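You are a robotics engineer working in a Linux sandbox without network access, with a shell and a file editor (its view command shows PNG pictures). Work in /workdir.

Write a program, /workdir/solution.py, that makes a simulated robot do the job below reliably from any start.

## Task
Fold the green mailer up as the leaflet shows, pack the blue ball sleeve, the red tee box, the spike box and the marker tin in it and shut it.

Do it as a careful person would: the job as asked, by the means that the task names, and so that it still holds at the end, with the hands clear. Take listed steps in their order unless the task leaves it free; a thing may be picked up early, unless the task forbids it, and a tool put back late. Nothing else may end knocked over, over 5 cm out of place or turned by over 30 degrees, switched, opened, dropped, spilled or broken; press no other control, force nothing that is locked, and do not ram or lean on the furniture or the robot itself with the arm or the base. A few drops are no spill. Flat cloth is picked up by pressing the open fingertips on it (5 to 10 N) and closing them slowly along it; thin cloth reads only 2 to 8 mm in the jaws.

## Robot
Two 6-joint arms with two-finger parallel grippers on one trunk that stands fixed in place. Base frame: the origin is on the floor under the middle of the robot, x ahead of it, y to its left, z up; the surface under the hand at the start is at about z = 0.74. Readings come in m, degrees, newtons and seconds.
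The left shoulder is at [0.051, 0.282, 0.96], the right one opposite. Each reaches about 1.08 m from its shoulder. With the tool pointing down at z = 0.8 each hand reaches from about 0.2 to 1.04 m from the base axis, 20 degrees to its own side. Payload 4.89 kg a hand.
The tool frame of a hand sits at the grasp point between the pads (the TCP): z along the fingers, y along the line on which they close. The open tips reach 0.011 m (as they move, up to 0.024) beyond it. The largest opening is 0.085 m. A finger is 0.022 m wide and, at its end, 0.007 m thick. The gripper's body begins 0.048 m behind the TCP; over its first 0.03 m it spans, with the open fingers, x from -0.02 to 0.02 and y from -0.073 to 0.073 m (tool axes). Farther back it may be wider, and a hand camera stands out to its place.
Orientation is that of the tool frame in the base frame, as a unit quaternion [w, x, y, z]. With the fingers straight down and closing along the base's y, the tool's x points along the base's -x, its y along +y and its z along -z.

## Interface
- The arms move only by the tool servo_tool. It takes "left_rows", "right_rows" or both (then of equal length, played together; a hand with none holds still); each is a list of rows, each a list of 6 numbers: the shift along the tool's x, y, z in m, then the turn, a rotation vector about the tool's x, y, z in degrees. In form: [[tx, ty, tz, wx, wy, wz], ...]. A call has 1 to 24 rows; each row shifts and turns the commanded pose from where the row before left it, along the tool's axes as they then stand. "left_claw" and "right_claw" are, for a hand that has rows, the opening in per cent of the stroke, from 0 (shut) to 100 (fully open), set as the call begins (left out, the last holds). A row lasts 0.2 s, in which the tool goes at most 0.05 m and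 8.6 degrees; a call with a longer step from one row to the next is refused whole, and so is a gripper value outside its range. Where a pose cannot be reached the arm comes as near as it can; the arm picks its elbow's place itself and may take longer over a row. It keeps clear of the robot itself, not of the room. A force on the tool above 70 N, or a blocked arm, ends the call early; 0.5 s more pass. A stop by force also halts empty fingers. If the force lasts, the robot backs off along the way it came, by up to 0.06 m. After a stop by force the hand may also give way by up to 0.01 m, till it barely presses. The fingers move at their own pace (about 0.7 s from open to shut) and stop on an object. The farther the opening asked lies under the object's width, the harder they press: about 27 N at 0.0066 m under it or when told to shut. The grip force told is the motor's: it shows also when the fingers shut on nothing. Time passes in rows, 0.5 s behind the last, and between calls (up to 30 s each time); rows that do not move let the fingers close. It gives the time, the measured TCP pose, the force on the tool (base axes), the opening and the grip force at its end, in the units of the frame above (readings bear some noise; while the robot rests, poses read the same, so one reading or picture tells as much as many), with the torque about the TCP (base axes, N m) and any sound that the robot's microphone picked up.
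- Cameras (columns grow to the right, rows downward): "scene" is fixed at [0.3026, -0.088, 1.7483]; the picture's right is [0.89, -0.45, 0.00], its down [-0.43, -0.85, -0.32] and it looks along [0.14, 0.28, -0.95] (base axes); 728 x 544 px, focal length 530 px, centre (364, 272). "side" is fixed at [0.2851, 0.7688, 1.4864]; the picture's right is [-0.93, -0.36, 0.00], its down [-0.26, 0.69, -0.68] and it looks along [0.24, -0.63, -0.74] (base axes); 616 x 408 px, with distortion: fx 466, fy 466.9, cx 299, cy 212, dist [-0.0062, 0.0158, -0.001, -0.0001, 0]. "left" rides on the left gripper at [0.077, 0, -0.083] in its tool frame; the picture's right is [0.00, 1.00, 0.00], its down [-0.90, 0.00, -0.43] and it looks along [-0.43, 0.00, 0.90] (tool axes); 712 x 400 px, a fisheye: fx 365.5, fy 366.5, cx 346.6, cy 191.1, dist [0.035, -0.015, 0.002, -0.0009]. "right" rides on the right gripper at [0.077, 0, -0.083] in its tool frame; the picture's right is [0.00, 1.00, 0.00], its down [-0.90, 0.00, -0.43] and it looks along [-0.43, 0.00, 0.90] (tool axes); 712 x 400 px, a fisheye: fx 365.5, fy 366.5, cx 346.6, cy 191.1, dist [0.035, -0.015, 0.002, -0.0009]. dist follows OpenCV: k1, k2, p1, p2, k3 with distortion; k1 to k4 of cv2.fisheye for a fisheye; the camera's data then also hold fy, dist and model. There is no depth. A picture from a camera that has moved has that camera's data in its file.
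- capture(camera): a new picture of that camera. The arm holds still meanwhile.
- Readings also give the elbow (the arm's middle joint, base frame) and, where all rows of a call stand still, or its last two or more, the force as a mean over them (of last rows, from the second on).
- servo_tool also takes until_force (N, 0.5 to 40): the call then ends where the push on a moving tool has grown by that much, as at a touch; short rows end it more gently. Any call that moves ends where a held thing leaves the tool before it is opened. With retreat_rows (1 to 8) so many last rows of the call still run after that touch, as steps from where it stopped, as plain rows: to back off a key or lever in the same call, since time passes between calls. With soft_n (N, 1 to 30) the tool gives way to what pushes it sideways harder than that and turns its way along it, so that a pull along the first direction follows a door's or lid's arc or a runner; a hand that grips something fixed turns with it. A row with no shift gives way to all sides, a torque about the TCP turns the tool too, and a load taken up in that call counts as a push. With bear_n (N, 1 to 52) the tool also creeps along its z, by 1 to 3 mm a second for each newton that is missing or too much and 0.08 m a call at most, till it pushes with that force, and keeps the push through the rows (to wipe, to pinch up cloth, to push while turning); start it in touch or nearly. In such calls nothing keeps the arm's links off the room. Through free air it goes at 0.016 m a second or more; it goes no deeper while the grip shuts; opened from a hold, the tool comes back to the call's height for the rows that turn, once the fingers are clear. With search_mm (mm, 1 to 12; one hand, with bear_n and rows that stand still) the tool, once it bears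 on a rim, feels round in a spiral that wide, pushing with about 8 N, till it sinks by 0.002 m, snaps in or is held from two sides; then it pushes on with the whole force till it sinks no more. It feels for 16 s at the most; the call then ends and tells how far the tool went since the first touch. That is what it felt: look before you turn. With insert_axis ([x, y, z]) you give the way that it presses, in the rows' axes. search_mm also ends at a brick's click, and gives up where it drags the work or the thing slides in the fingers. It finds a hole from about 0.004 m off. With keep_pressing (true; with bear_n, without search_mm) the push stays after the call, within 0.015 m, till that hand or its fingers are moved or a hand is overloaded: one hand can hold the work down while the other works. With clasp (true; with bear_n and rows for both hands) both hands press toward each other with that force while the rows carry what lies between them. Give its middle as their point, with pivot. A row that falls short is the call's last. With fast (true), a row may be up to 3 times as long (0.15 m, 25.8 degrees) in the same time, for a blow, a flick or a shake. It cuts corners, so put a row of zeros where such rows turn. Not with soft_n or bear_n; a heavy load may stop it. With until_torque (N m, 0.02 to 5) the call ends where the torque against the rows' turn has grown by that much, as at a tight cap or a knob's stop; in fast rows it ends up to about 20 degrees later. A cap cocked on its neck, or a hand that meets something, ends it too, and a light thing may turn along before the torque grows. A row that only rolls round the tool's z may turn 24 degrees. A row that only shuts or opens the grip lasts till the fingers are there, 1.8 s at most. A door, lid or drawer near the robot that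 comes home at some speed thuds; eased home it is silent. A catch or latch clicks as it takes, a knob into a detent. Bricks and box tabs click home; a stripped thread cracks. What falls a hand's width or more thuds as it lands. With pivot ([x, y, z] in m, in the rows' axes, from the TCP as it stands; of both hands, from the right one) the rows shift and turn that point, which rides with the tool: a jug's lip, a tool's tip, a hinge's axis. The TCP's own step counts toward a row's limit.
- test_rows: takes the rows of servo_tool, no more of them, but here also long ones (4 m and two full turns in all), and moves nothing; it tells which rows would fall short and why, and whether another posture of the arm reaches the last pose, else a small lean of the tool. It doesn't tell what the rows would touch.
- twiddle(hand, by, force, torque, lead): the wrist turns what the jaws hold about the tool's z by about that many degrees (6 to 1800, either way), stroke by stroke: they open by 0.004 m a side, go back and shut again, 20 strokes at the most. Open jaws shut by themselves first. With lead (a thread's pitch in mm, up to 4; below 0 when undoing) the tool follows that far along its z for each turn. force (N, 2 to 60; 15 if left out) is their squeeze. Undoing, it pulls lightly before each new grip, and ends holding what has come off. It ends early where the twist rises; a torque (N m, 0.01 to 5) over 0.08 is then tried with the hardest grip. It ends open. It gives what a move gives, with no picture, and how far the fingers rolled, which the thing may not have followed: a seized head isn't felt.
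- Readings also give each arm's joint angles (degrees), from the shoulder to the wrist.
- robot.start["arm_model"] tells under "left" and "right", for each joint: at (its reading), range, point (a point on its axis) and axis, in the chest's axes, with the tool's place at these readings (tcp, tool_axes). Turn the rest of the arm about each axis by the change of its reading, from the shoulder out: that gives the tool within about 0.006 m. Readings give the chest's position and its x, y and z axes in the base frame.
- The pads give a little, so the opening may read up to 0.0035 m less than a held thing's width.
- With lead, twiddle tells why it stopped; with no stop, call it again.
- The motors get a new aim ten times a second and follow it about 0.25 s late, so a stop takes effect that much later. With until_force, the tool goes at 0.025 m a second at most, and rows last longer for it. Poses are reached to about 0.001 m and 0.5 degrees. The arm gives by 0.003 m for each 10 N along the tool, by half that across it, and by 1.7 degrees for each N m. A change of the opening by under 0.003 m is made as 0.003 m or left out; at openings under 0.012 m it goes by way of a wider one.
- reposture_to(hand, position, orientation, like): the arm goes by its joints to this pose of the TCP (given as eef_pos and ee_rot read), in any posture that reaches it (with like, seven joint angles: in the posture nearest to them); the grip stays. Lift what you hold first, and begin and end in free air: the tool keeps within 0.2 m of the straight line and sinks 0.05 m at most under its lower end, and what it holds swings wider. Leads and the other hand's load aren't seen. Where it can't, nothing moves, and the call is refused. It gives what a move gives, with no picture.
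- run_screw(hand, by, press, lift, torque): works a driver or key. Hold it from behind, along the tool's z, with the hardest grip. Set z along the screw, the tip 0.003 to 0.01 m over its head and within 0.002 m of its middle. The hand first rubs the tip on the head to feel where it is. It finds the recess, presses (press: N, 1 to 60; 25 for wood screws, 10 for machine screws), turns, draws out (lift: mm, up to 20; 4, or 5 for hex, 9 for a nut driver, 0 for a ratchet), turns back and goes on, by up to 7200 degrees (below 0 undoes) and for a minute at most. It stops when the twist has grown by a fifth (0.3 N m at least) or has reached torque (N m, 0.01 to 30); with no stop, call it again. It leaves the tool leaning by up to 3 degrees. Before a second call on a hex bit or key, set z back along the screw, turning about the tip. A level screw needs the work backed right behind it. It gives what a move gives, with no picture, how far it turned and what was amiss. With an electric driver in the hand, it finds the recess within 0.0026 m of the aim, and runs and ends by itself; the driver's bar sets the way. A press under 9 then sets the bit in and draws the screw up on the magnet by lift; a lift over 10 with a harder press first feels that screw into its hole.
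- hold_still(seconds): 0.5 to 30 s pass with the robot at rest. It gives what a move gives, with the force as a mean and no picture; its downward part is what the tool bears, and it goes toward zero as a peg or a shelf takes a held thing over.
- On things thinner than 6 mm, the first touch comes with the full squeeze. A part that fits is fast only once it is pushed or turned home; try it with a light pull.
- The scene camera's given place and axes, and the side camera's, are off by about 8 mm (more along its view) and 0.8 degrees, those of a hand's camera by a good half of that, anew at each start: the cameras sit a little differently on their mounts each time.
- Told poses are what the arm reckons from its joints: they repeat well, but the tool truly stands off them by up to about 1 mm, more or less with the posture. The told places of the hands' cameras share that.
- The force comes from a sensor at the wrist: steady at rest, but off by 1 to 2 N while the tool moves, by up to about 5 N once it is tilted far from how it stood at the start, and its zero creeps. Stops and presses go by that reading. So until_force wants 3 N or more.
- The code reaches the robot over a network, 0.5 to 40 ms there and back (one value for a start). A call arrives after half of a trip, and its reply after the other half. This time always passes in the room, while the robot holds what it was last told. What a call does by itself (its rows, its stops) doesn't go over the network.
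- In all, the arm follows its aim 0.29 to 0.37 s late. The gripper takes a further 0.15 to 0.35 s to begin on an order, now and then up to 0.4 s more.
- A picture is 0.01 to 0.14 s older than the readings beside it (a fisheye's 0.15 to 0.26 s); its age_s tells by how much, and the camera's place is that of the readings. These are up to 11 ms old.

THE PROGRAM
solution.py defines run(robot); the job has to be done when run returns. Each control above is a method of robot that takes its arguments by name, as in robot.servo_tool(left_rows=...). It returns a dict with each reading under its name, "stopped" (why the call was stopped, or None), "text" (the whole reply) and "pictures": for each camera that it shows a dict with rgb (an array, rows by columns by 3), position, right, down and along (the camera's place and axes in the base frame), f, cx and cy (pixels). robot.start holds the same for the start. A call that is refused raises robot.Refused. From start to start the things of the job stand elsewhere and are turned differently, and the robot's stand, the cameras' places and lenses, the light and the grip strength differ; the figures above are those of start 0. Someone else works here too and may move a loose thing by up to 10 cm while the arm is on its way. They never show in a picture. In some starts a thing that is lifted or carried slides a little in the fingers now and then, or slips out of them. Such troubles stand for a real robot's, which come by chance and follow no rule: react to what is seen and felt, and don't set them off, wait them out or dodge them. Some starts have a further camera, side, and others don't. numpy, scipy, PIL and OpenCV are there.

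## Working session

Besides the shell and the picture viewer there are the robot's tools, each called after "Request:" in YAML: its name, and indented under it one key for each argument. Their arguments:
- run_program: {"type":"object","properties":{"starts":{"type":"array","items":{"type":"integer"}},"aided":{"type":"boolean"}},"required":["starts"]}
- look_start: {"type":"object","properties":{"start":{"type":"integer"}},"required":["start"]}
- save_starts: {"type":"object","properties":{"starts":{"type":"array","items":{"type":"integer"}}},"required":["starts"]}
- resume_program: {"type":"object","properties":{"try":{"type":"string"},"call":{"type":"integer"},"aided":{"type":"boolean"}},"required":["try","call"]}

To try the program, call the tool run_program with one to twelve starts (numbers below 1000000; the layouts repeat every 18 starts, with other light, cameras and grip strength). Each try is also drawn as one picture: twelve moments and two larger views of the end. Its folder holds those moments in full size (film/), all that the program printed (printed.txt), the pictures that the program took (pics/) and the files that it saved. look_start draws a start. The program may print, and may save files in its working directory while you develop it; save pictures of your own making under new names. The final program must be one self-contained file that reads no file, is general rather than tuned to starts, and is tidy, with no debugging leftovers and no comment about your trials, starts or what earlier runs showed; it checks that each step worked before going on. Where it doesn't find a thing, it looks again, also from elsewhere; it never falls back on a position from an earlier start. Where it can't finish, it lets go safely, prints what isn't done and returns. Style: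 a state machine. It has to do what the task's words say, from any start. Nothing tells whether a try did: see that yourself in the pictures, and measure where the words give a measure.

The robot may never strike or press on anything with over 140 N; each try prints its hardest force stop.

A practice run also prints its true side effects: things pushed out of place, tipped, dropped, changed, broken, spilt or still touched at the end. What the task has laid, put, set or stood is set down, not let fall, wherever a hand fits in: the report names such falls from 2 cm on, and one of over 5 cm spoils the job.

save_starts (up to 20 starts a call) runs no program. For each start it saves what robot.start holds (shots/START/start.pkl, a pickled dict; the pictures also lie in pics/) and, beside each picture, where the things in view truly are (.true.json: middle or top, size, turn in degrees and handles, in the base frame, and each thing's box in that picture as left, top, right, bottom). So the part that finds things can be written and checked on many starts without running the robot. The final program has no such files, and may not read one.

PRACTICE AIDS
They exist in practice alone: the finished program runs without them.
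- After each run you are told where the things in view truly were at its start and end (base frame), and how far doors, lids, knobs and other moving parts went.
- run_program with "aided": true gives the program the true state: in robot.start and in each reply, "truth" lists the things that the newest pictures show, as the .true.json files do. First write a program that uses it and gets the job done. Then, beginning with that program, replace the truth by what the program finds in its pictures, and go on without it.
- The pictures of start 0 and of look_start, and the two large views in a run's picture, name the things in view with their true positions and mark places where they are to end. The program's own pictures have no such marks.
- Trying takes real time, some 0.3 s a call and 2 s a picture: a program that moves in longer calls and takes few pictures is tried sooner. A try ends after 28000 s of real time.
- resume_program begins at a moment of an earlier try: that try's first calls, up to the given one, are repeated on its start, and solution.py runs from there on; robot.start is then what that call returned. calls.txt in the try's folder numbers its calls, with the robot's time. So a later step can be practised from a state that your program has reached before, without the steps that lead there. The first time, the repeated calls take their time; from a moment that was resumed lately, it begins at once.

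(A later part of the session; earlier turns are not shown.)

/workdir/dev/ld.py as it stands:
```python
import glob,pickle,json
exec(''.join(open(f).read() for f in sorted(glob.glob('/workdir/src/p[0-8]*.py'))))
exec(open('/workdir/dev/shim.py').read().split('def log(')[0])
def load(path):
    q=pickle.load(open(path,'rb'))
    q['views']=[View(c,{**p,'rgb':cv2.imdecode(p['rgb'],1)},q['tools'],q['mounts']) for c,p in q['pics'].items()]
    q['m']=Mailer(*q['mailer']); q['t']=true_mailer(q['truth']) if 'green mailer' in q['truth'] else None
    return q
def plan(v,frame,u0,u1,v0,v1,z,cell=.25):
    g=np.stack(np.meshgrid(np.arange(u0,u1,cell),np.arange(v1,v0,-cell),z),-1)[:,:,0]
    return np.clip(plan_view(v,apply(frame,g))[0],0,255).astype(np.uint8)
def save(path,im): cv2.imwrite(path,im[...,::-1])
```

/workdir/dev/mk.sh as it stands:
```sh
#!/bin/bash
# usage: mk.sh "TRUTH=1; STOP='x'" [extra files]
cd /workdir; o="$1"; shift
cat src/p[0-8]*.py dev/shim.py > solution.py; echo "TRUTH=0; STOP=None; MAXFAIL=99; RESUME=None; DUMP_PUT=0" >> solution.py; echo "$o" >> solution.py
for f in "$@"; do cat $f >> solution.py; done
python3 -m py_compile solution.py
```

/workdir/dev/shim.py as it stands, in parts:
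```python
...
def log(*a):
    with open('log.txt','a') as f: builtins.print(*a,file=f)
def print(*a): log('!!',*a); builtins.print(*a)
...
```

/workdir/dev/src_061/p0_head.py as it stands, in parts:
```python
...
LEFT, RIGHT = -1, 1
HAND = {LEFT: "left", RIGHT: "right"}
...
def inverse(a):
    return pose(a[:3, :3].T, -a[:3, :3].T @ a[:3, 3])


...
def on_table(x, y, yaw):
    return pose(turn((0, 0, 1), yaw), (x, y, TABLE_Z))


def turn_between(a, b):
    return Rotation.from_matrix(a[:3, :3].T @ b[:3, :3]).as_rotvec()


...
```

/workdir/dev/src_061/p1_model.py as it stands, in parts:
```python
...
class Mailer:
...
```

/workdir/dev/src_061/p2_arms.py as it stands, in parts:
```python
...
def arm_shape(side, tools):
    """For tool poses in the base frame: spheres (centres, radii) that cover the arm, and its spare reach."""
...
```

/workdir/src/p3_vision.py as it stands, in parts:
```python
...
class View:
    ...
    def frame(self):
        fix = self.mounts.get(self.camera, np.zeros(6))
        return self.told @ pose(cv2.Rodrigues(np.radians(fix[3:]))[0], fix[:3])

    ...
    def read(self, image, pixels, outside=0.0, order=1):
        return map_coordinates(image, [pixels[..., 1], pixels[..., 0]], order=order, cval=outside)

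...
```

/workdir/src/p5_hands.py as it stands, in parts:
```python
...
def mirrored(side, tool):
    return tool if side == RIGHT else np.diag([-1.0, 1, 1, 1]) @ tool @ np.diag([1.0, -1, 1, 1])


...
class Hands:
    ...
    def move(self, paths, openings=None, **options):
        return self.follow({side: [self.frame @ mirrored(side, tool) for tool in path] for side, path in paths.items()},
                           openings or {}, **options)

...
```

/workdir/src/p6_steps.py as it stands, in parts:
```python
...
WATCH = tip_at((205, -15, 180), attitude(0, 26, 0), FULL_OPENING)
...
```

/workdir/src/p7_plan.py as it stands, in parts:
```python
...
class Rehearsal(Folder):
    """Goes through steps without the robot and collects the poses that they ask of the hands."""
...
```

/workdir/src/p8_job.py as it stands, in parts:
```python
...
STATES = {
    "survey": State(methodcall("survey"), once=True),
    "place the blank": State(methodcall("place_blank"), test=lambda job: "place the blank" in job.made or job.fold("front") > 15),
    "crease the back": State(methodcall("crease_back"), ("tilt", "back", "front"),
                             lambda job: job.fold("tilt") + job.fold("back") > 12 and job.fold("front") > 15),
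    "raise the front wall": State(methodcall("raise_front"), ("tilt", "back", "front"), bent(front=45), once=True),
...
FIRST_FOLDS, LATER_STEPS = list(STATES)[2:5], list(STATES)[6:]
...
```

```bash
cd /workdir; ls runs/065_start116; grep -n "^43[5-8]" runs/065_start116/calls.txt | cut -c1-400; cat > dev/w2.py <<'E'
exec(open('/workdir/dev/ld.py').read())
import sys
def detail(m,R):
    tools={s:m.frame@R.poses[s] for s in HAND}
    (l,rad,ls),(r,_,rs)=(arm_shape(s,tools[s]) for s in (LEFT,RIGHT))
    g=np.linalg.norm(l[:,:,None]-r[:,None],axis=-1)-rad[:,None]-rad
    for k in range(len(g)):
        i,j=np.unravel_index(g[k].argmin(),g[k].shape)
        print(k,'L',np.round(R.poses[LEFT][k][:3,3]),'R',np.round(R.poses[RIGHT][k][:3,3]),'gap',round(g[k].min()),i,j,'spare',round(ls[k]),round(rs[k]))
d,n,state=sys.argv[1],int(sys.argv[2]),sys.argv[3]
q=pickle.load(open(d+'/s%04d.pkl'%n,'rb')); m=Mailer(**q['mailer'])
detail(m,Rehearsal([STATES[state].action],m.folds,q['far']))
E
python3 dev/w2.py runs/065_start116 432 "fold the left wing" | head -24
```

```text
calls.txt
d
film
film.png
log.txt
pics
printed.txt
s0000.pkl
s0015.pkl
s0034.pkl
s0074.pkl
s0095.pkl
s0116.pkl
s0126.pkl
s0136.pkl
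s0152.pkl
s0162.pkl
s0173.pkl
s0200.pkl
s0214.pkl
s0237.pkl
s0261.pkl
s0275.pkl
s0297.pkl
s0311.pkl
s0331.pkl
s0343.pkl
s0363.pkl
s0371.pkl
s0391.pkl
s0411.pkl
s0432.pkl
s0449.pkl
s0466.pkl
s0483.pkl
s0500.pkl
solution.py
table.npz
435:435 675.5 s servo_tool
436:436 678.2 s servo_tool
437:437 679.7 s servo_tool
438:438 681.3 s servo_tool
0 L [-210.  -15.  190.] R [210. -15. 190.] gap 170 29 0 spare 52 251
1 L [-210.  -15.  190.] R [195.  36. 249.] gap 160 27 5 spare 52 275
2 L [-210.  -15.  190.] R [152.  53. 269.] gap 131 27 5 spare 52 303
3 L [-210.  -15.  190.] R [ 77.  53. 269.] gap 94 26 4 spare 52 234
4 L [-210.  -15.  190.] R [ 25.  67. 240.] gap 101 26 4 spare 52 196
5 L [-210.  -15.  190.] R [ 10.  81. 212.] gap 121 27 4 spare 52 192
6 L [-208.   19.  196.] R [ 10.  81. 212.] gap 106 26 4 spare 71 192
7 L [-206.   52.  202.] R [ 10.  81. 212.] gap 86 26 4 spare 88 192
8 L [-204.   86.  208.] R [ 10.  81. 212.] gap 62 25 4 spare 104 192
9 L [-202.  120.  214.] R [ 10.  81. 212.] gap 22 23 4 spare 83 192
10 L [-182.  120.  154.] R [ 10.  81. 212.] gap 17 23 4 spare 112 192
11 L [-137.  120.  139.] R [ 10.  81. 212.] gap 23 23 4 spare 129 192
12 L [-143.   96.  149.] R [ 10.  81. 212.] gap 53 23 4 spare 125 192
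13 L [-142.   81.  156.] R [ 10.  81. 212.] gap 77 26 4 spare 133 192
14 L [-136.   66.  162.] R [ 10.  81. 212.] gap 100 26 4 spare 153 192
15 L [-124.   53.  167.] R [ 10.  81. 212.] gap 122 26 4 spare 179 192
16 L [-108.   44.  170.] R [ 10.  81. 212.] gap 122 0 0 spare 197 192
17 L [-83.  44. 166.] R [ 10.  81. 212.] gap 108 0 0 spare 197 192
18 L [-72.  51. 159.] R [ 10.  81. 212.] gap 110 0 0 spare 180 192
19 L [-67.  55. 155.] R [ 10.  81. 212.] gap 112 0 0 spare 173 192
20 L [-83.  43. 166.] R [ 10.  81. 212.] gap 110 0 0 spare 194 192
21 L [-108.   42.  170.] R [ 10.  81. 212.] gap 124 0 0 spare 197 192
22 L [-148.   47.  174.] R [ 10.  81. 212.] gap 124 26 4 spare 184 192
23 L [-176.   47.  179.] R [ 10.  81. 212.] gap 117 26 4 spare 180 192
```

```bash
cd /workdir; cat > dev/x_cal.py <<'E'
def HOOK(job):
    job.frame=on_table(500,120,-100); job.move({s:[WATCH] for s in HAND})
    rng=np.random.default_rng(1); folds={}; Rs={}
    for n in FIRST_FOLDS+LATER_STEPS:
        R=Rehearsal([STATES[n].action],folds); Rs[n]=R
        if n=='raise the back wall': Rs[n+' R']=Rehearsal([STATES[n].action],folds,RIGHT)
        folds=R.mailer.folds
    out=[]; t0=time.time(); names=list(Rs)
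    while len(out)<700 and time.time()-t0<500:
        place=(rng.uniform(380,740),rng.uniform(40,330),rng.uniform(-140,-80)); F=on_table(*place)
        n=names[rng.integers(len(names))]; R=Rs[n]; N=len(R.poses[LEFT])
        T={s:F@R.poses[s] for s in HAND}
        (l,rad,ls),(r,_,rs)=(arm_shape(s,T[s]) for s in (LEFT,RIGHT))
        g=(np.linalg.norm(l[:,:,None]-r[:,None],axis=-1)-rad[:,None]-rad).min((1,2))
        score=np.minimum(g,np.minimum(ls,rs)); k=score.argmin()
        if score[k]<-25 or (score[k]>60 and rng.random()>.25): continue
        a=max(0,k-12); idx=list(range(0,a,max(1,int(np.ceil(a/7)))))+list(range(a,min(N,k+4)))
        seq={s:[job.aims[s],F@mirrored(s,WATCH)]+[T[s][i] for i in idx] for s in HAND}
        args={HAND[s]+'_rows':[[*map(float,(inverse(a)@b)[:3,3]/1000),*map(float,np.degrees(turn_between(a,b)))] for a,b in zip(seq[s],seq[s][1:])] for s in HAND}
        try: text=job.robot.r.test_rows(**args)['text']
        except job.robot.Refused as e: text='REFUSED '+str(e)
        out.append(dict(n=n,place=place,idx=idx,seq={s:np.array(seq[s]) for s in HAND},text=text))
    pickle.dump(out,open('cal.pkl','wb')); log(len(out),time.time()-t0)
    raise Quit
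E
dev/mk.sh "" dev/x_cal.py
```

```text
(no output)
```

Request:
run_program:
  starts: [0]

```text
start 0: the program ran to its end; ended at 19 s after 701 calls; force stops 0; side effects: none; picture: runs/066_start0/film.png
truly, at the start (base frame, m): green mailer middle [0.405, 0.245, 0.741], turned -118.0 degrees; blue ball sleeve middle [0.54, -0.038, 0.772], turned -6.0 degrees; green mailer inside top [0.408, 0.243, 0.743], turned -118.0 degrees; red tee box middle [0.531, -0.115, 0.76], turned -6.0 degrees; spike box middle [0.478, -0.187, 0.762], turned -6.0 degrees; marker tin middle [0.568, -0.197, 0.759], turned -6.0 degrees; prize goods board middle [0.531, -0.115, 0.744], turned -6.0 degrees; green mailer right lid wing middle [0.509, 0.06, 0.741], turned to 0.0 degrees (shut 90.0, open 0.0); green mailer left lid wing middle [0.616, 0.263, 0.741], turned to 0.0 degrees (shut 90.0, open 0.0); green mailer left back ear middle [0.54, 0.312, 0.741], turned to 0.0 degrees (shut 90.0, open 0.0); green mailer lid middle [0.563, 0.162, 0.741], turned to -0.0 degrees (shut 90.0, open 0.0); green mailer back wall middle [0.484, 0.203, 0.741], turned to -0.0 degrees (shut 90.0, open 0.0); green mailer tuck flap middle [0.638, 0.122, 0.741], turned to -0.0 degrees (shut 90.0, open 0.0); green mailer right back ear middle [0.426, 0.095, 0.741], turned to 0.0 degrees (shut 90.0, open 0.0); green mailer left outer wall middle [0.467, 0.364, 0.741], turned to -0.0 degrees (shut 90.0, open 0.0); green mailer left wall top middle [0.484, 0.396, 0.741], turned to 0.0 degrees (shut 90.0, open 0.0)
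truly, at the end (base frame, m): green mailer middle [0.405, 0.245, 0.741], turned -118.0 degrees; blue ball sleeve middle [0.54, -0.038, 0.772], turned -6.0 degrees; green mailer inside top [0.408, 0.243, 0.743], turned -118.0 degrees; red tee box middle [0.531, -0.115, 0.76], turned -6.0 degrees; spike box middle [0.478, -0.187, 0.762], turned -6.0 degrees; marker tin middle [0.568, -0.197, 0.759], turned -6.0 degrees; green mailer left back ear middle [0.54, 0.312, 0.741], turned to 0.0 degrees (shut 90.0, open 0.0); green mailer left outer wall middle [0.467, 0.364, 0.741], turned to -0.0 degrees (shut 90.0, open 0.0); green mailer left wall top middle [0.484, 0.396, 0.741], turned to 0.0 degrees (shut 90.0, open 0.0); prize goods board middle [0.531, -0.115, 0.744], turned -6.0 degrees; green mailer left inner wall middle [0.501, 0.428, 0.741], turned to 0.0 degrees (shut 90.0, open 0.0); green mailer left lid wing middle [0.616, 0.263, 0.741], turned to 0.0 degrees (shut 90.0, open 0.0); green mailer back wall middle [0.484, 0.203, 0.741], turned to -0.0 degrees (shut 90.0, open 0.0); green mailer left front ear middle [0.383, 0.394, 0.741], turned to -0.0 degrees (shut 90.0, open 0.0); green mailer right lid wing middle [0.509, 0.06, 0.741], turned to 0.0 degrees (shut 90.0, open 0.0); green mailer lid middle [0.563, 0.162, 0.741], turned to -0.0 degrees (shut 90.0, open 0.0)
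truly, parts that move: green mailer right lid wing turns from 90 (shut) to 0 (open) degrees: 0 at the start, 0 to 0 on the way, 0 at the end; green mailer left lid wing turns from 90 (shut) to 0 (open) degrees: 0 at the start, 0 to 0 on the way, 0 at the end; green mailer left back ear turns from 90 (shut) to 0 (open) degrees: 0 at the start, 0 to 0 on the way, 0 at the end; green mailer lid turns from 90 (shut) to 0 (open) degrees: -0 at the start, -0 to -0 on the way, -0 at the end; green mailer back wall turns from 90 (shut) to 0 (open) degrees: -0 at the start, -0 to -0 on the way, -0 at the end; green mailer tuck flap turns from 90 (shut) to 0 (open) degrees: -0 at the start, -0 to -0 on the way, -0 at the end; green mailer right back ear turns from 90 (shut) to 0 (open) degrees: 0 at the start, 0 to 0 on the way, 0 at the end; green mailer left outer wall turns from 90 (shut) to 0 (open) degrees: -0 at the start, -0 to -0 on the way, -0 at the end
```

```bash
cd /workdir; d=$(ls -d runs/*_start0 | tail -1); tail -3 $d/log.txt; python3 -c "
import pickle
o=pickle.load(open('$d/cal.pkl','rb'))
for q in o[:10]: print(q['n'],[round(x) for x in q['place']],len(q['idx']),q['text'][:500].replace('\n',' / '))
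"
```

```text
#1 t3 HOOK L(204.6 -15.2 180.1) F(-2.5 0.4 1.5) w85.3 R(205.0 -15.3 180.2) F(-0.4 0.1 0.3) w85.3
700 246.6219425201416
END t3
tee box [564, 316, -131] 3 right hand would fall short: row 2, 3, 4 (row 2: joint 3 at its end (1 is at the shoulder); short by 0.008 m and 1.0 degrees; no clear posture reaches the last pose from here; it does with the tool turned by [30.0, 2.0, 0.0] degrees about the base axes)
crease the left wall [664, 128, -113] 22 every row is in reach
crease the left wall [428, 157, -128] 22 every row is in reach
shut the lid [726, 250, -108] 4 every row is in reach
raise the front wall [545, 58, -102] 20 every row is in reach
square the walls [687, 212, -124] 12 every row is in reach
tee box [563, 188, -95] 3 every row is in reach
lift the left wall [532, 211, -139] 4 every row is in reach
fold the left wing [618, 111, -94] 13 every row is in reach
fold the left front ear [679, 58, -90] 4 every row is in reach
```

```bash
cd /workdir; cat > dev/w3.py <<'E'
exec(open('/workdir/dev/ld.py').read())
import collections
o=pickle.load(open('/workdir/runs/066_start0/cal.pkl','rb'))
grp=np.array(sum([[n]*c for n,c in (('hand',5),('link',3),('knuck',4),('fore',8),('elbow',4),('upper',8),('cam',1))],[]))
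C=collections.Counter(); pos=collections.defaultdict(list); neg=collections.defaultdict(list); sp=collections.defaultdict(list)
for q in o:
    T=q['seq']; (l,rad,ls),(r,_,rs)=(arm_shape(s,T[s]) for s in (LEFT,RIGHT))
    g=np.linalg.norm(l[:,:,None]-r[:,None],axis=-1)-rad[:,None]-rad
    ms=re.findall(r'(left|right) hand would fall short: row ([\d, ]+) \(row (\d+): ([^;]*); short by ([\d.]+) m and ([\d.]+) deg',q['text'])
    if not ms and 'every row' not in q['text']: C['?'+q['text'][:60]]+=1; continue
    first=min([int(m[2]) for m in ms],default=len(g))
    for k in range(1,first):
        for a in set(grp):
            for b in set(grp): neg[a,b].append(g[k][np.ix_(grp==a,grp==b)].min())
        sp['ok'].append(min(ls[k],rs[k]))
    for m in ms:
        if int(m[2])!=first: continue
        C[m[3]]+=1
        if 'other arm' in m[3]:
            i,j=np.unravel_index(g[first].argmin(),g[first].shape); pos[grp[i],grp[j]].append((round(g[first].min()),round(float(m[4])*1000),q['n'][-14:],first))
        else: sp[m[3]].append((round((ls if m[0]=='left' else rs)[first]),round(float(m[4])*1000),m[0][0],q['n'][-12:],first))
print(C)
for k,v in pos.items(): print(k,len(v),'ok min',np.round(np.sort(neg[k])[[0,2,10]]),sorted(v)[::-1][:7])
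print('ok',np.round(np.sort(sp.pop('ok'))[[0,5,20,100]]))
for k,v in sp.items(): print(k,len(v),sorted(v)[::-1][:12])
E
python3 dev/w3.py | sed "s/np.str_//g"
```

```text
Counter({'joint 3 at its end (1 is at the shoulder)': 25, 'the arm would meet the other arm': 10, "the arm would meet the robot's body": 4})
(('elbow'), ('hand')) 7 ok min [13. 22. 35.] [(19, 14, ' the left wing', 11), (17, 11, ' the left wing', 11), (14, 38, ' the left wing', 13), (8, 18, 'he back wall R', 18), (6, 10, 'he back wall R', 17), (4, 16, 'he back wall R', 17), (-11, 26, 'he back wall R', 17)]
(('upper'), ('hand')) 3 ok min [-10.  -5.  20.] [(57, 6, 'open the lid', 1), (15, 21, 'he back wall R', 17), (-21, 13, 'he back wall R', 18)]
ok [-9. -7. -3.  8.]
joint 3 at its end (1 is at the shoulder) 25 [(-10, 11, 'r', ' sleeve back', 5), (-10, 4, 'l', 'he left wall', 4), (-11, 7, 'l', 'he back wall', 12), (-11, 5, 'r', 'ke box aside', 4), (-11, 5, 'l', 'ght back ear', 1), (-12, 20, 'r', 'tee box', 4), (-12, 5, 'l', 'he back wall', 12), (-12, 4, 'l', 'he left wing', 11), (-13, 6, 'l', 'he back wall', 12), (-14, 8, 'r', 'ke box aside', 4), (-15, 44, 'r', 'spike box', 6), (-15, 9, 'r', ' back wall R', 12)]
the arm would meet the robot's body 4 [(17, 15, 'l', 'ase the back', 6), (8, 26, 'l', 'e front wall', 12), (5, 4, 'l', 'he left wing', 21), (-5, 43, 'r', 'ght back ear', 8)]
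```

```bash
cd /workdir; sed -n 243,262p runs/065_start126/log.txt | cut -c1-200; python3 dev/w2.py runs/065_start126 312 "open the lid" | head -14; python3 -c "
exec(open('/workdir/dev/ld.py').read())
q=pickle.load(open('runs/065_start126/s0312.pkl','rb')); print(q['mailer'])"; python3 dev/w2.py runs/065_start135 96 "raise the back wall" | sort -k11 -n | awk '{print}' | grep -E "gap (-|[0-9] |[12][0-9] )" | head
```

```text
#303 t464 release L(97.2 -0.1 15.6) F(-0.2 1.1 -0.5) w16.0 | 1 1 2 y0 t0 heard: click, click
#304 t465 latch_wall L(97.9 -1.0 85.6) F(-0.2 1.2 -1.3) w15.6 | 1 1 2 y0 t0
#305 t466 press L(97.8 -1.0 74.9) F(0.1 0.9 -1.1) w0.0 | 1 1 2 y0 t0
#306 t468 press L(98.3 -0.8 70.4) F(-2.7 -2.4 14.7) w0.0 | 1 1 2 y0 t0
#307 t469 leave L(97.6 -1.0 108.9) F(-0.0 0.9 -0.9) w0.0 | 1 1 2 y0 t0
#308 t472 leave L(206.0 -15.8 179.8) F(-0.6 3.0 -1.7) w84.8 | 1 1 2 y0 t0
   LOOK v24 err (-0.5 -1.1 0.0) seen 0.72 tu=59/2
===== open the lid #312 t473
#313 t476 open_lid L(103.0 -36.2 226.9) F(-4.3 0.6 -3.1) w60.1 | 1 1 2 y0 t0 left hand out of reach, approached as far as the arm can: row 12 (row 12: the arm would meet the robot's body; short by 0.0
!! open the lid: a pose is out of reach
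===== RECOVER open the lid
#314 t477 as_far_as_possible L(102.9 -57.9 239.8) F(-4.2 1.1 -3.1) w60.1 | 1 1 2 y0 t0 left hand out of reach, approached as far as the arm can: row 1 (row 1: joint 6 at its end (1 is at the shoulder)
#315 t478 as_far_as_possible L(102.9 -58.0 279.8) F(-4.6 0.6 -3.3) w60.1 | 1 1 2 y0 t0
#316 t479 as_far_as_possible L(205.0 -56.3 279.7) F(-5.0 0.5 -3.1) w60.1 | 1 1 1 y0 t0
#317 t482 as_far_as_possible L(205.2 -15.9 179.3) F(-0.2 2.1 -1.3) w84.8 | 1 1 2 y0 t0
#318 t484 release R(97.5 0.2 37.3) F(1.5 0.5 -0.2) w31.6 | 1 1 1 y0 t0 (l3)
#319 t484 as_far_as_possible R(98.0 0.3 82.3) F(1.5 0.5 -0.3) w31.6 | 1 1 1 y0 t0 (l3)
#320 t486 as_far_as_possible R(98.5 0.0 280.1) F(1.2 0.6 -0.9) w31.6 | 1 1 1 y0 t0 (l3)
#321 t487 as_far_as_possible R(205.3 0.3 279.4) F(1.0 0.4 -0.4) w31.6 | 1 1 1 y0 t0
#322 t490 as_far_as_possible R(206.2 -15.0 181.0) F(1.1 -0.2 0.9) w85.2 | 1 1 1 y0 t0 (l3)
0 L [-210.  -15.  190.] R [97.  0. 59.] gap 162 31 32 spare 66 227
1 L [-207.  -23.  200.] R [97.  0. 59.] gap 155 31 32 spare 53 227
2 L [-205.  -31.  210.] R [97.  0. 59.] gap 147 31 32 spare 40 227
3 L [-203.  -39.  220.] R [97.  0. 59.] gap 141 31 32 spare 27 227
4 L [-201.  -48.  230.] R [97.  0. 59.] gap 137 31 32 spare 17 227
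5 L [-158.  -52.  235.] R [97.  0. 59.] gap 136 31 32 spare 19 227
6 L [-72. -52. 235.] R [97.  0. 59.] gap 136 0 5 spare -32 227
7 L [-30. -23. 220.] R [97.  0. 59.] gap 86 0 3 spare -34 227
8 L [-30.   6. 204.] R [97.  0. 59.] gap 68 0 2 spare -8 227
9 L [-30.  47. 204.] R [97.  0. 59.] gap 48 0 2 spare 44 227
10 L [-30.  86. 191.] R [97.  0. 59.] gap 43 0 2 spare 97 227
11 L [-30. 107. 176.] R [97.  0. 59.] gap 42 1 3 spare 131 227
12 L [-30.  95. 199.] R [97.  0. 59.] gap 42 1 5 spare 144 227
13 L [-30.  79. 217.] R [97.  0. 59.] gap 44 1 4 spare 152 227
{'x': np.float64(464.47356178056236), 'y': np.float64(258.20661098525414), 'yaw': np.float64(-122.24755330152517), 'folds': {'tilt': 0, 'back': 89, 'front': 89, 'left front ear': 90, 'right front ear': 90, 'lid': np.float64(3.0152625973781855), 'tuck': np.float64(59.388525939650954), 'left back ear': 90, 'right back ear': 90, 'right inner': 97, 'right outer': 90, 'right rim': 83, 'left inner': 97, 'left outer': 90, 'left rim': 83}}
20 L [-197.   -0.   -4.] R [ 10. -96. 164.] gap 13 23 4 spare 73 91
21 L [-199.   -0.   68.] R [ 10. -96. 164.] gap 28 23 4 spare 65 91
26 L [-72.  22.  54.] R [ 10. -76. 177.] gap 25 7 0 spare 113 92
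27 L [-72.  17.  44.] R [ 10. -60. 183.] gap 18 7 0 spare 114 92
33 L [-197.   -0.   19.] R [ 10. -87. 175.] gap 26 23 4 spare 72 90
34 L [-197.   -0.    4.] R [ 10. -87. 175.] gap 24 23 4 spare 73 90
```

```bash
cd /workdir; grep -E "LOOK|=====" runs/065_start126/log.txt | cut -c1-150 | sed -n 8,44p; grep -h LOOK runs/06[135]_start*/log.txt | grep -oE "tu=[-0-9]+/[-0-9]+" | sort | uniq -c | sort -k1 -n -r | head -30 | tr '\n' ' '; awk '/^def fit_mailer/,0' src/p3*
```

```text
===== raise the front wall #75 t95
   LOOK v8 err (0.0 -0.7 -0.1) seen 0.98
   LOOK v9 err (0.0 -0.4 -0.1) seen 0.95 Rfrea=-3/-18
===== raise the back wall #96 t119
   LOOK v10 err (0.2 -1.0 -0.2) seen 0.93 Lbaea=-13/0 Rfrea=-0/-18
===== place the tray #117 t160
   LOOK v11 err (-0.2 -0.9 -0.1) seen 0.95 Rfrea=-1/-18
===== fold the left back ear #129 t179
   LOOK v12 err (-0.7 -0.8 -0.2) seen 0.94 Lbaea=100/90 Rfrea=-1/-18
===== fold the left front ear #143 t209
   LOOK v13 err (-0.3 -1.1 -0.3) seen 0.90 Lbaea=101/90 Lfrea=99/93 Rfrea=10/-18
===== fold the right back ear #153 t230
   LOOK v14 err (-0.7 -1.2 -0.0) seen 0.91 Lbaea=100/90 Lfrea=99/93 Rbaea=107/90 Rfrea=14/-18
===== fold the right front ear #168 t260
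   LOOK v15 err (-1.1 -0.9 -0.0) seen 0.92 Lbaea=100/90 Lfrea=100/93 Rbaea=107/90
===== square the walls #178 t281
   LOOK v16 err (-0.0 -0.8 -0.2) seen 0.83 tu=53/3 Lbaea=99/90 Rbaea=107/90
===== lift the right wall #189 t299
   LOOK v17 err (1.0 -0.7 -0.1) seen 0.93 tu=53/3 Lbaea=99/90 Rbaea=108/90
   LOOK v18 err (1.2 -0.6 0.0) seen 0.96 tu=53/3 Lbaea=99/90 Rbaea=107/90
===== crease the right wall #215 t330
   LOOK v19 err (1.3 -0.6 -0.0) seen 0.94 tu=53/3 Lbaea=99/90 Rbaea=107/90 Rri=60/48
===== latch the right wall #229 t354
   LOOK v20 err (-0.3 -0.5 -0.1) seen 0.84 tu=54/2 Lbaea=100/90
===== lift the left wall #252 t388
   LOOK v21 err (-0.8 -0.8 -0.1) seen 0.89 tu=55/2 Lbaea=99/90
   LOOK v22 err (-0.8 -0.9 -0.0) seen 0.93 tu=55/2 Lbaea=99/90
===== crease the left wall #276 t417
   LOOK v23 err (-0.6 -1.0 -0.0) seen 0.80 tu=59/2 Lbaea=99/90 Lri=69/47 Lin=20/38
===== latch the left wall #290 t440
   LOOK v24 err (-0.5 -1.1 0.0) seen 0.72 tu=59/2
===== open the lid #312 t473
===== RECOVER open the lid
   LOOK v25 err (-0.5 -0.5 -0.3) seen 0.92
===== place the tray #328 t493
===== open the lid #328 t493
   LOOK v26 err (-0.1 -0.4 -0.2) seen 0.97 tu=47/52
      5 tu=47/52       4 tu=9/3       4 tu=53/3       4 tu=46/52       4 tu=43/53       3 tu=48/54       3 tu=46/53       3 tu=44/53       3 tu=18/3       3 tu=18/2       2 tu=9/2       2 tu=8/3       2 tu=8/2       2 tu=68/53       2 tu=66/53       2 tu=62/52       2 tu=59/52       2 tu=59/2       2 tu=55/2       2 tu=47/54       2 tu=47/53       2 tu=20/2       2 tu=17/2       2 tu=16/2       2 tu=10/2       1 tu=99/89       1 tu=98/90       1 tu=96/90       1 tu=96/89       1 tu=95/88 def fit_mailer(views, mailer, doubts=None, cameras=(), reaches=(14, 8, 4, 3)):
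    """Fit the mailer's place, the folds in `doubts` (name: how far it may be off) and these cameras' mounts.

    Gives the mailer, the share of its expected outline that was seen, and the standard errors.
    """
    doubts = {"x": 100, "y": 100, "yaw": 30, **(doubts or {})}
    names, mounts = list(doubts), views[0].mounts
    sigmas = np.r_[list(doubts.values()), np.tile([6, 6, 8, 0.8, 0.8, 0.8], len(cameras))]
    total = np.r_[np.zeros(len(names)), *[mounts.get(camera, np.zeros(6)) for camera in cameras]]

    def moved(step):
        for index, camera in enumerate(cameras):
            mounts[camera] = (total + step)[len(names) + 6 * index:][:6]
        return mailer.changed(names, total + step)

    def residuals(step):
        frames = np.array(list(moved(step).frames().values()))
        errors = []
        for view, (panels, points, pixels, normals, _) in zip(views, matches):
            placed = np.einsum("nij,nj->ni", frames[panels, :3, :3], points) + frames[panels, :3, 3]
            errors.append(((view.project(placed) - pixels) * normals).sum(1))
        return np.concatenate(errors)

    for reach in reaches:
        matches = [match_outline(view, moved(0), reach) for view in views]
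        step, errors = solve(residuals, len(total), (total, 1 / sigmas ** 2), reach / 2)
        total = total + step
    seen = (abs(residuals(0)) < 2).sum() / max(60, sum(match[4] for match in matches))
    return moved(0), seen, dict(zip(names, errors))


def agreement(views, mailer):
    """The green pixels inside the mailer's expected silhouettes, less the others there."""
    outlines = [apply(frame, EDGES[name][0][::2]) for name, frame in mailer.frames().items()]
    return sum(view.votes[view.silhouette(outlines) > 0].sum() for view in views)


def scan_folds(views, mailer, names):
    """Try each of these folds through its whole range, and change it where the views clearly ask for that."""
    for name in 2 * list(names):
        trials = [mailer.changed([name], [angle - mailer.folds.get(name, 0)]) for angle in range(-50, 171, 10)]
        gains = np.array([agreement(views, trial) for trial in trials]) - agreement(views, mailer)
        if gains.max() > 150:
            mailer = trials[gains.argmax()]
    return mailer


CELL = 4.0
GRID = np.stack(np.meshgrid(np.arange(40, 1300, CELL), np.arange(-760, 960, CELL), TABLE_Z, indexing="ij"), -1)[:, :, 0]


def cells(points):
    """(column, row) in the table's map."""
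    return (np.asarray(points)[..., 1::-1] - GRID[0, 0, 1::-1]) / CELL


def search_mailer(view, mailer, turns):
    """The place where the mailer's shadow, cast from the camera and turned by any of `turns`, is greenest."""
    pixels, eye = view.project(GRID), view.frame[:3, 3]
    score = (np.clip(view.read(view.green, pixels) / 12, 0, 2) - 1) * view.sees(pixels)
    best = (-np.inf, mailer)
    for angle in turns:
        turned = mailer.changed(["yaw"], [angle])
        shadow = np.zeros((181, 181), np.uint8)
        for name, frame in turned.frames().items():
            points = apply(frame, [(u, v, 0) for u, v in PANELS[name][3]])
            points = eye + (points - eye) * (TABLE_Z - eye[2]) / (points[:, 2:] - eye[2])
            cv2.fillPoly(shadow, [np.round(cells(points) - cells([turned.x, turned.y]) + 90).astype(np.int32)], 1)
        template = 2 * shadow.astype(np.float32) - cv2.dilate(shadow, np.ones((9, 9)))
        response = cv2.filter2D(score.astype(np.float32), -1, template, borderType=cv2.BORDER_CONSTANT)
        if response.max() > best[0]:
            x, y, _ = GRID[np.unravel_index(response.argmax(), response.shape)]
            best = (response.max(), Mailer(x, y, wrapped(turned.yaw), turned.folds))
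    return best[1]
```

```bash
cd /workdir; cat dev/walls.py | head -30; python3 dev/walls.py 065 | sort -k2,3 -s | cut -c1-200
```

```text
import sys,re,glob
for d in sorted(glob.glob('/workdir/runs/%s_start*'%sys.argv[1])):
    cur={}; st=''; out=[]
    for l in open(d+'/log.txt'):
        if l.startswith('====='):
            if out: print(d[-3:],' '.join(out))
            st=l[6:]; out=[st.split(' #')[0].replace(' the','').replace(' wall','')] if re.match('(lift|crease|latch) the (left|right)',st) else []
            h='L' if 'left' in st else 'R'; mx=0
        if l.startswith('#'):
            for k,v in re.findall(r' (\w+)=(-?\d+)',l): cur[k]=int(v)
        if not out: continue
        S=lambda:'%d/%d/%d'%tuple(cur.get(h+k,0) for k in('ou','ri','in'))
        if l.startswith('#'): mx=max(mx,cur.get(h+'ri',0))
        if 'LOOK' in l: out+=['[%s'%S(),'mx%d'%mx,re.search(r'err \S+ \S+ \S+',l).group(0)[4:],*[x for x in l.split() if re.match(h+'(ou|ri|in)=',x)],']']
        if 'latch' in st:
            if re.search(r'w(9|8|10)\.\d',l) and ' latch_wall '+h in l: sq=S()+re.search(r'F\(.*?\)',l).group(0)
            if ' release ' in l: out+=['sq',sq,'rel',S()]
            if 'click' in l: out.append('click@'+l.split()[2])
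        if l.startswith('!!'): out.append('FAIL')
116 crease left [48/48/35 mx88 (-0.4 -1.1 0.3) Lri=55/48 Lin=40/35 ]
118 crease left [49/46/33 mx83 (1.0 0.2 0.0) ]
118 crease left [51/47/65 mx52 (0.5 0.8 0.1) Lri=68/47 Lin=50/65 ]
126 crease left [48/47/40 mx86 (-0.6 -1.0 -0.0) Lri=69/47 Lin=20/38 ]
127 crease left [49/43/47 mx79 (0.3 -0.6 -0.1) Lri=63/43 Lin=37/47 ]
127 crease left [50/40/65 mx43 (-0.5 -1.0 0.1) Lri=68/40 Lin=47/65 ]
127 crease left [49/40/67 mx43 (-0.1 -0.8 0.1) Lri=69/40 Lin=44/67 ]
127 crease left [49/40/67 mx43 (0.1 -0.5 -0.0) Lri=67/40 Lin=43/67 ]
128 crease left [50/52/3 mx95 (0.4 0.7 -0.1) Lri=27/52 Lin=39/3 ]
129 crease left [49/44/42 mx81 (0.7 -1.7 0.0) Lri=72/44 Lin=14/42 ]
130 crease left [48/43/38 mx78 (-0.3 -1.6 -0.1) Lri=60/43 Lin=20/38 ]
135 crease left [50/45/42 mx75 (1.4 0.0 0.0) Lri=52/45 ]
116 crease right [49/48/35 mx86 (0.1 -0.9 0.2) Rri=56/48 ]
118 crease right [49/49/37 mx89 (1.2 0.4 -0.2) Rri=67/49 Rin=25/36 ]
126 crease right [48/48/34 mx87 (1.3 -0.6 -0.0) Rri=60/48 ]
127 crease right [49/51/36 mx92 (1.8 -0.8 0.1) Rri=60/51 ]
128 crease right [49/52/34 mx93 (2.2 0.7 0.1) Rri=59/52 ]
128 crease right [51/47/62 mx48 (0.6 0.6 -0.1) Rri=68/47 Rin=47/62 ]
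129 crease right [49/50/36 mx91 (1.0 -1.9 -0.1) Rri=56/50 ]
130 crease right [49/49/32 mx87 (-0.7 -0.3 -0.1) Rri=61/49 ]
130 crease right [51/56/50 mx57 (-0.7 -0.7 0.0) Rri=50/56 ]
135 crease right [50/44/32 mx79 (-1.2 -0.1 -0.1) Rri=59/44 Rin=25/32 ]
135 crease right [52/47/64 mx52 (-1.5 -0.2 -0.0) Rri=57/47 Rin=55/64 ]
116 latch left click@latch_wall sq 88/81/99F(-3.9 1.0 8.0) rel 88/81/99 [88/81/99 mx92 (-0.7 -1.6 0.2) ]
118 latch left sq 89/79/102F(4.5 -1.2 8.4) rel 90/70/109 FAIL
118 latch left click@latch_wall sq 90/80/100F(-0.4 -0.8 10.2) rel 90/80/100 [90/84/96 mx84 (0.6 1.2 -0.1) ]
126 latch left sq 88/80/100F(-3.2 0.0 10.7) rel 88/80/100 click@release [88/80/100 mx87 (-0.5 -1.1 0.0) ]
127 latch left sq 90/69/111F(-1.2 -3.3 19.1) rel 90/69/107 click@the FAIL
127 latch left sq 89/68/112F(-3.0 -4.3 19.3) rel 89/68/107 click@the FAIL
127 latch left sq 90/68/112F(-3.0 -4.4 19.2) rel 90/68/108 click@the FAIL
127 latch left sq 89/67/112F(-5.4 -4.5 19.7) rel 89/67/108 click@the FAIL
128 latch left click@latch_wall sq 90/82/99F(0.2 -0.3 15.1) rel 90/82/99 [90/86/94 mx99 (0.3 -0.1 -0.0) Lin=97/92 ]
129 latch left sq 89/77/103F(-0.4 -0.8 6.8) rel 89/77/103 click@press [89/81/98 mx81 (0.7 -1.7 -0.1) ]
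130 latch left click@latch_wall sq 89/80/100F(-1.1 -0.8 12.9) rel 89/80/100 [89/80/100 mx88 (-1.7 2.9 0.0) ]
135 latch left click@latch_wall sq 90/80/100F(1.3 -2.9 15.4) rel 90/80/100 [90/83/96 mx84 (1.5 -0.0 0.1) ]
116 latch right click@latch_wall sq 88/80/100F(3.7 0.2 16.1) rel 88/80/100 [88/86/93 mx98 (-2.0 -0.8 -0.1) ]
118 latch right sq 89/79/102F(4.5 -1.2 8.4) rel 89/79/102 click@press [89/83/96 mx93 (1.3 -0.1 -0.1) ]
126 latch right click@latch_wall sq 89/81/100F(1.9 0.4 9.7) rel 89/81/100 [89/81/97 mx94 (-0.3 -0.5 -0.1) ]
127 latch right sq 89/70/108F(4.8 -0.5 18.9) rel 89/74/106 click@press [89/84/96 mx95 (-0.2 -0.5 -0.0) ]
128 latch right FAIL
128 latch right sq 89/80/100F(0.0 -2.0 14.7) rel 89/80/100 click@release [89/83/97 mx83 (0.3 0.5 -0.1) ]
129 latch right click@latch_wall sq 89/80/100F(4.0 -0.2 17.0) rel 89/80/100 [89/83/96 mx94 (1.4 -1.5 -0.1) ]
130 latch right sq 89/77/103F(-0.4 -0.8 6.8) rel 90/78/86 FAIL
130 latch right click@latch_wall sq 88/82/99F(-1.7 0.4 9.1) rel 88/82/99 [90/85/95 mx85 (-0.1 -1.4 -0.2) ]
135 latch right sq 89/80/100F(-1.1 -0.8 12.9) rel 88/69/110 FAIL
135 latch right click@latch_wall sq 90/80/101F(2.4 -0.6 12.1) rel 90/80/101 [90/88/93 mx88 (-1.4 -0.2 0.0) ]
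116 lift left [0/0/0 mx0 (-0.8 -0.9 0.1) ] [0/0/17 mx11 (-0.6 -1.0 0.2) ]
118 lift left [0/0/0 mx0 (1.0 -0.0 -0.0) ] [0/0/18 mx11 (1.2 0.4 0.1) ]
126 lift left [0/0/0 mx0 (-0.8 -0.8 -0.1) ] [0/0/18 mx11 (-0.8 -0.9 -0.0) ]
127 lift left [0/0/0 mx0 (0.2 -0.6 -0.0) ] [0/0/17 mx11 (0.2 -0.7 -0.0) ]
128 lift left [11/0/0 mx0 (0.1 0.7 -0.2) Lou=0/10 ] [14/8/2 mx8 (0.4 0.5 -0.1) Lou=0/14 Lri=0/8 Lin=28/2 ]
129 lift left [0/0/0 mx0 (0.7 -1.5 -0.2) ] [0/0/18 mx11 (0.6 -1.6 0.0) ]
130 lift left [0/0/0 mx0 (-0.2 -1.4 -0.2) ] [0/0/18 mx11 (-0.3 -1.6 0.0) ]
135 lift left [0/0/0 mx0 (1.2 -0.1 0.0) ] [0/0/17 mx11 (1.2 0.0 0.0) ]
116 lift right [0/0/0 mx0 (0.2 -0.9 -0.1) ] [0/0/16 mx10 (0.2 -0.6 -0.0) ]
118 lift right [0/0/0 mx0 (1.7 0.2 -0.1) ] [0/0/16 mx11 (1.0 0.6 -0.1) ]
126 lift right [0/0/0 mx0 (1.0 -0.7 -0.1) ] [0/0/15 mx10 (1.2 -0.6 0.0) ]
127 lift right [0/0/0 mx0 (1.9 -1.1 0.0) ] [0/0/15 mx10 (1.8 -1.1 0.2) ]
128 lift right [0/0/0 mx0 (2.1 0.8 0.0) ] [0/0/15 mx10 (2.0 0.6 0.2) ]
129 lift right [0/0/0 mx0 (4.0 -1.7 -0.2) ] [0/0/15 mx10 (0.7 -1.3 -0.0) ]
130 lift right [0/0/0 mx0 (1.2 -1.4 0.0) ] [0/0/16 mx10 (-0.3 -1.2 0.0) ]
135 lift right [0/0/0 mx0 (-1.7 -0.5 -0.2) ] [0/0/17 mx11 (-1.3 -0.3 -0.2) ]
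```

```bash
cd /workdir; awk '/===== crease the left wall/{p++} p==1' runs/065_start127/log.txt | sed 's/ | .* t[0-9]*//' | cut -c1-150 | head -44
```

```text
===== crease the left wall #277 t422
#278 t423 crease_wall L(265.2 -8.0 29.6) F(-0.4 0.6 0.0) w0.0
#279 t427 crease_wall L(178.2 -8.7 82.6) F(2.3 0.3 -0.1) w0.0 Lou=22 Lri=14 Lin=58
#280 t431 crease_wall L(68.1 -8.8 95.7) F(0.8 -0.0 1.3) w0.0 Lou=87 Lri=11 Lin=60
#281 t433 crease_wall L(193.0 -8.6 89.5) F(-0.1 0.5 0.2) w0.0 Lou=44 Lri=1 Lin=32
#282 t437 crease_wall L(93.3 -7.9 74.3) F(0.3 -0.6 15.3) w0.0 Lou=90 Lri=20 Lin=90
#283 t438 crease_wall L(93.3 -7.9 74.1) F(-0.0 -1.8 21.4) w0.0
#284 t439 crease_wall L(93.4 -7.9 69.0) F(1.0 -1.1 16.6) w0.0 Lou=86 Lri=79 Lin=50
#286 t443 crease_wall L(179.8 -7.9 77.2) F(0.0 0.4 -0.1) w0.0 Lou=49 Lri=43 Lin=47
#287 t444 crease_wall L(199.7 -8.8 129.7) F(0.1 0.6 -0.6) w0.0
   LOOK v23 err (0.3 -0.6 -0.1) seen 0.76 Lbaea=99/90 Lri=63/43 Lin=37/47
===== latch the left wall #291 t445
#292 t450 latch_wall L(148.1 -0.1 74.1) F(-0.8 1.8 2.1) w63.7 Lfrea=91
#293 t453 latch_wall L(79.2 -0.4 50.3) F(1.0 2.1 2.8) w64.0 Lou=86 Lri=47 Lin=51
#294 t454 latch_wall L(80.7 -0.2 42.5) F(0.6 1.0 0.8) w53.1 Lri=56 Lin=59
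#295 t456 latch_wall L(82.0 -0.2 36.2) F(0.4 0.6 1.3) w43.6 Lou=89 Lri=64 Lin=67
#296 t457 latch_wall L(84.6 0.1 29.5) F(0.0 1.0 2.1) w38.3 Lou=87 Lri=69 Lin=73
#297 t459 latch_wall L(87.6 -0.0 23.0) F(2.2 0.1 1.8) w29.0 Lri=72 Lin=84
#298 t460 latch_wall L(90.6 -0.2 20.1) F(0.9 0.5 0.4) w25.1 Lri=76 Lin=86
#299 t462 latch_wall L(95.8 -0.0 19.7) F(0.2 -0.1 -0.2) w16.8 Lou=90 Lri=69 Lin=110he measured one
#300 t463 latch_wall R(97.6 0.2 34.6) F(-0.4 0.1 0.4) w9.6
#301 t464 latch_wall L(93.9 -0.0 18.8) F(-0.3 0.2 0.1) w16.8
#302 t465 latch_wall L(95.9 -0.4 18.7) F(-0.9 0.2 0.1) w13.2 Lin=108
#303 t466 latch_wall L(97.2 0.3 18.8) F(0.5 0.6 0.0) w9.2 Lin=111
#304 t468 latch_wall L(97.2 0.2 18.8) F(0.6 0.9 0.1) w9.2
#305 t470 latch_wall L(97.3 0.3 18.7) F(-1.2 -3.3 19.1) w9.2
#306 t472 release L(97.0 0.2 18.8) F(-1.5 0.3 0.7) w16.5 Lin=107
#307 t473 latch_wall L(97.6 0.0 81.7) F(-0.0 0.4 -0.9) w16.5 Lri=43 Lin=66
#308 t475 press L(97.2 -0.2 74.3) F(0.4 0.7 0.9) w0.0 Lri=45 Lin=70
#309 t476 press L(97.4 -0.1 69.3) F(-0.9 -2.6 12.9) w0.0 Lin=73
#310 t477 press L(97.5 -0.0 69.2) F(-1.2 -3.2 16.3) w0.0
!! latch the left wall: the tabs of the left wall do not click home
===== RECOVER latch the left wall
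#311 t478 as_far_as_possible L(97.3 -0.1 107.3) F(-0.4 -0.0 0.1) w0.0 Lri=43 Lin=65
#312 t480 as_far_as_possible L(97.2 0.2 280.7) F(0.1 0.4 -0.8) w0.0
#313 t481 as_far_as_possible L(205.1 0.5 280.4) F(-0.1 1.0 0.0) w0.0
#314 t484 as_far_as_possible L(205.1 -14.8 180.8) F(-0.4 1.5 0.6) w85.1
#315 t486 release R(97.6 0.2 35.3) F(-0.2 0.2 0.4) w31.4
#316 t487 as_far_as_possible R(97.7 0.2 80.8) F(-0.0 0.7 0.3) w31.4
#317 t488 as_far_as_possible R(97.4 0.2 280.1) F(-0.3 0.2 0.4) w31.4 Lou=49
#318 t490 as_far_as_possible R(204.9 -0.2 279.7) F(-0.3 -0.2 0.5) w31.4
#319 t493 as_far_as_possible R(205.1 -14.9 179.6) F(0.2 0.6 0.5) w84.8
#320 t494 as_far_as_possible L(205.0 -14.6 180.8) F(-0.6 1.8 0.4) w85.1
#321 t495 as_far_as_possible R(205.1 -15.0 179.6) F(0.2 0.5 0.3) w84.8
```

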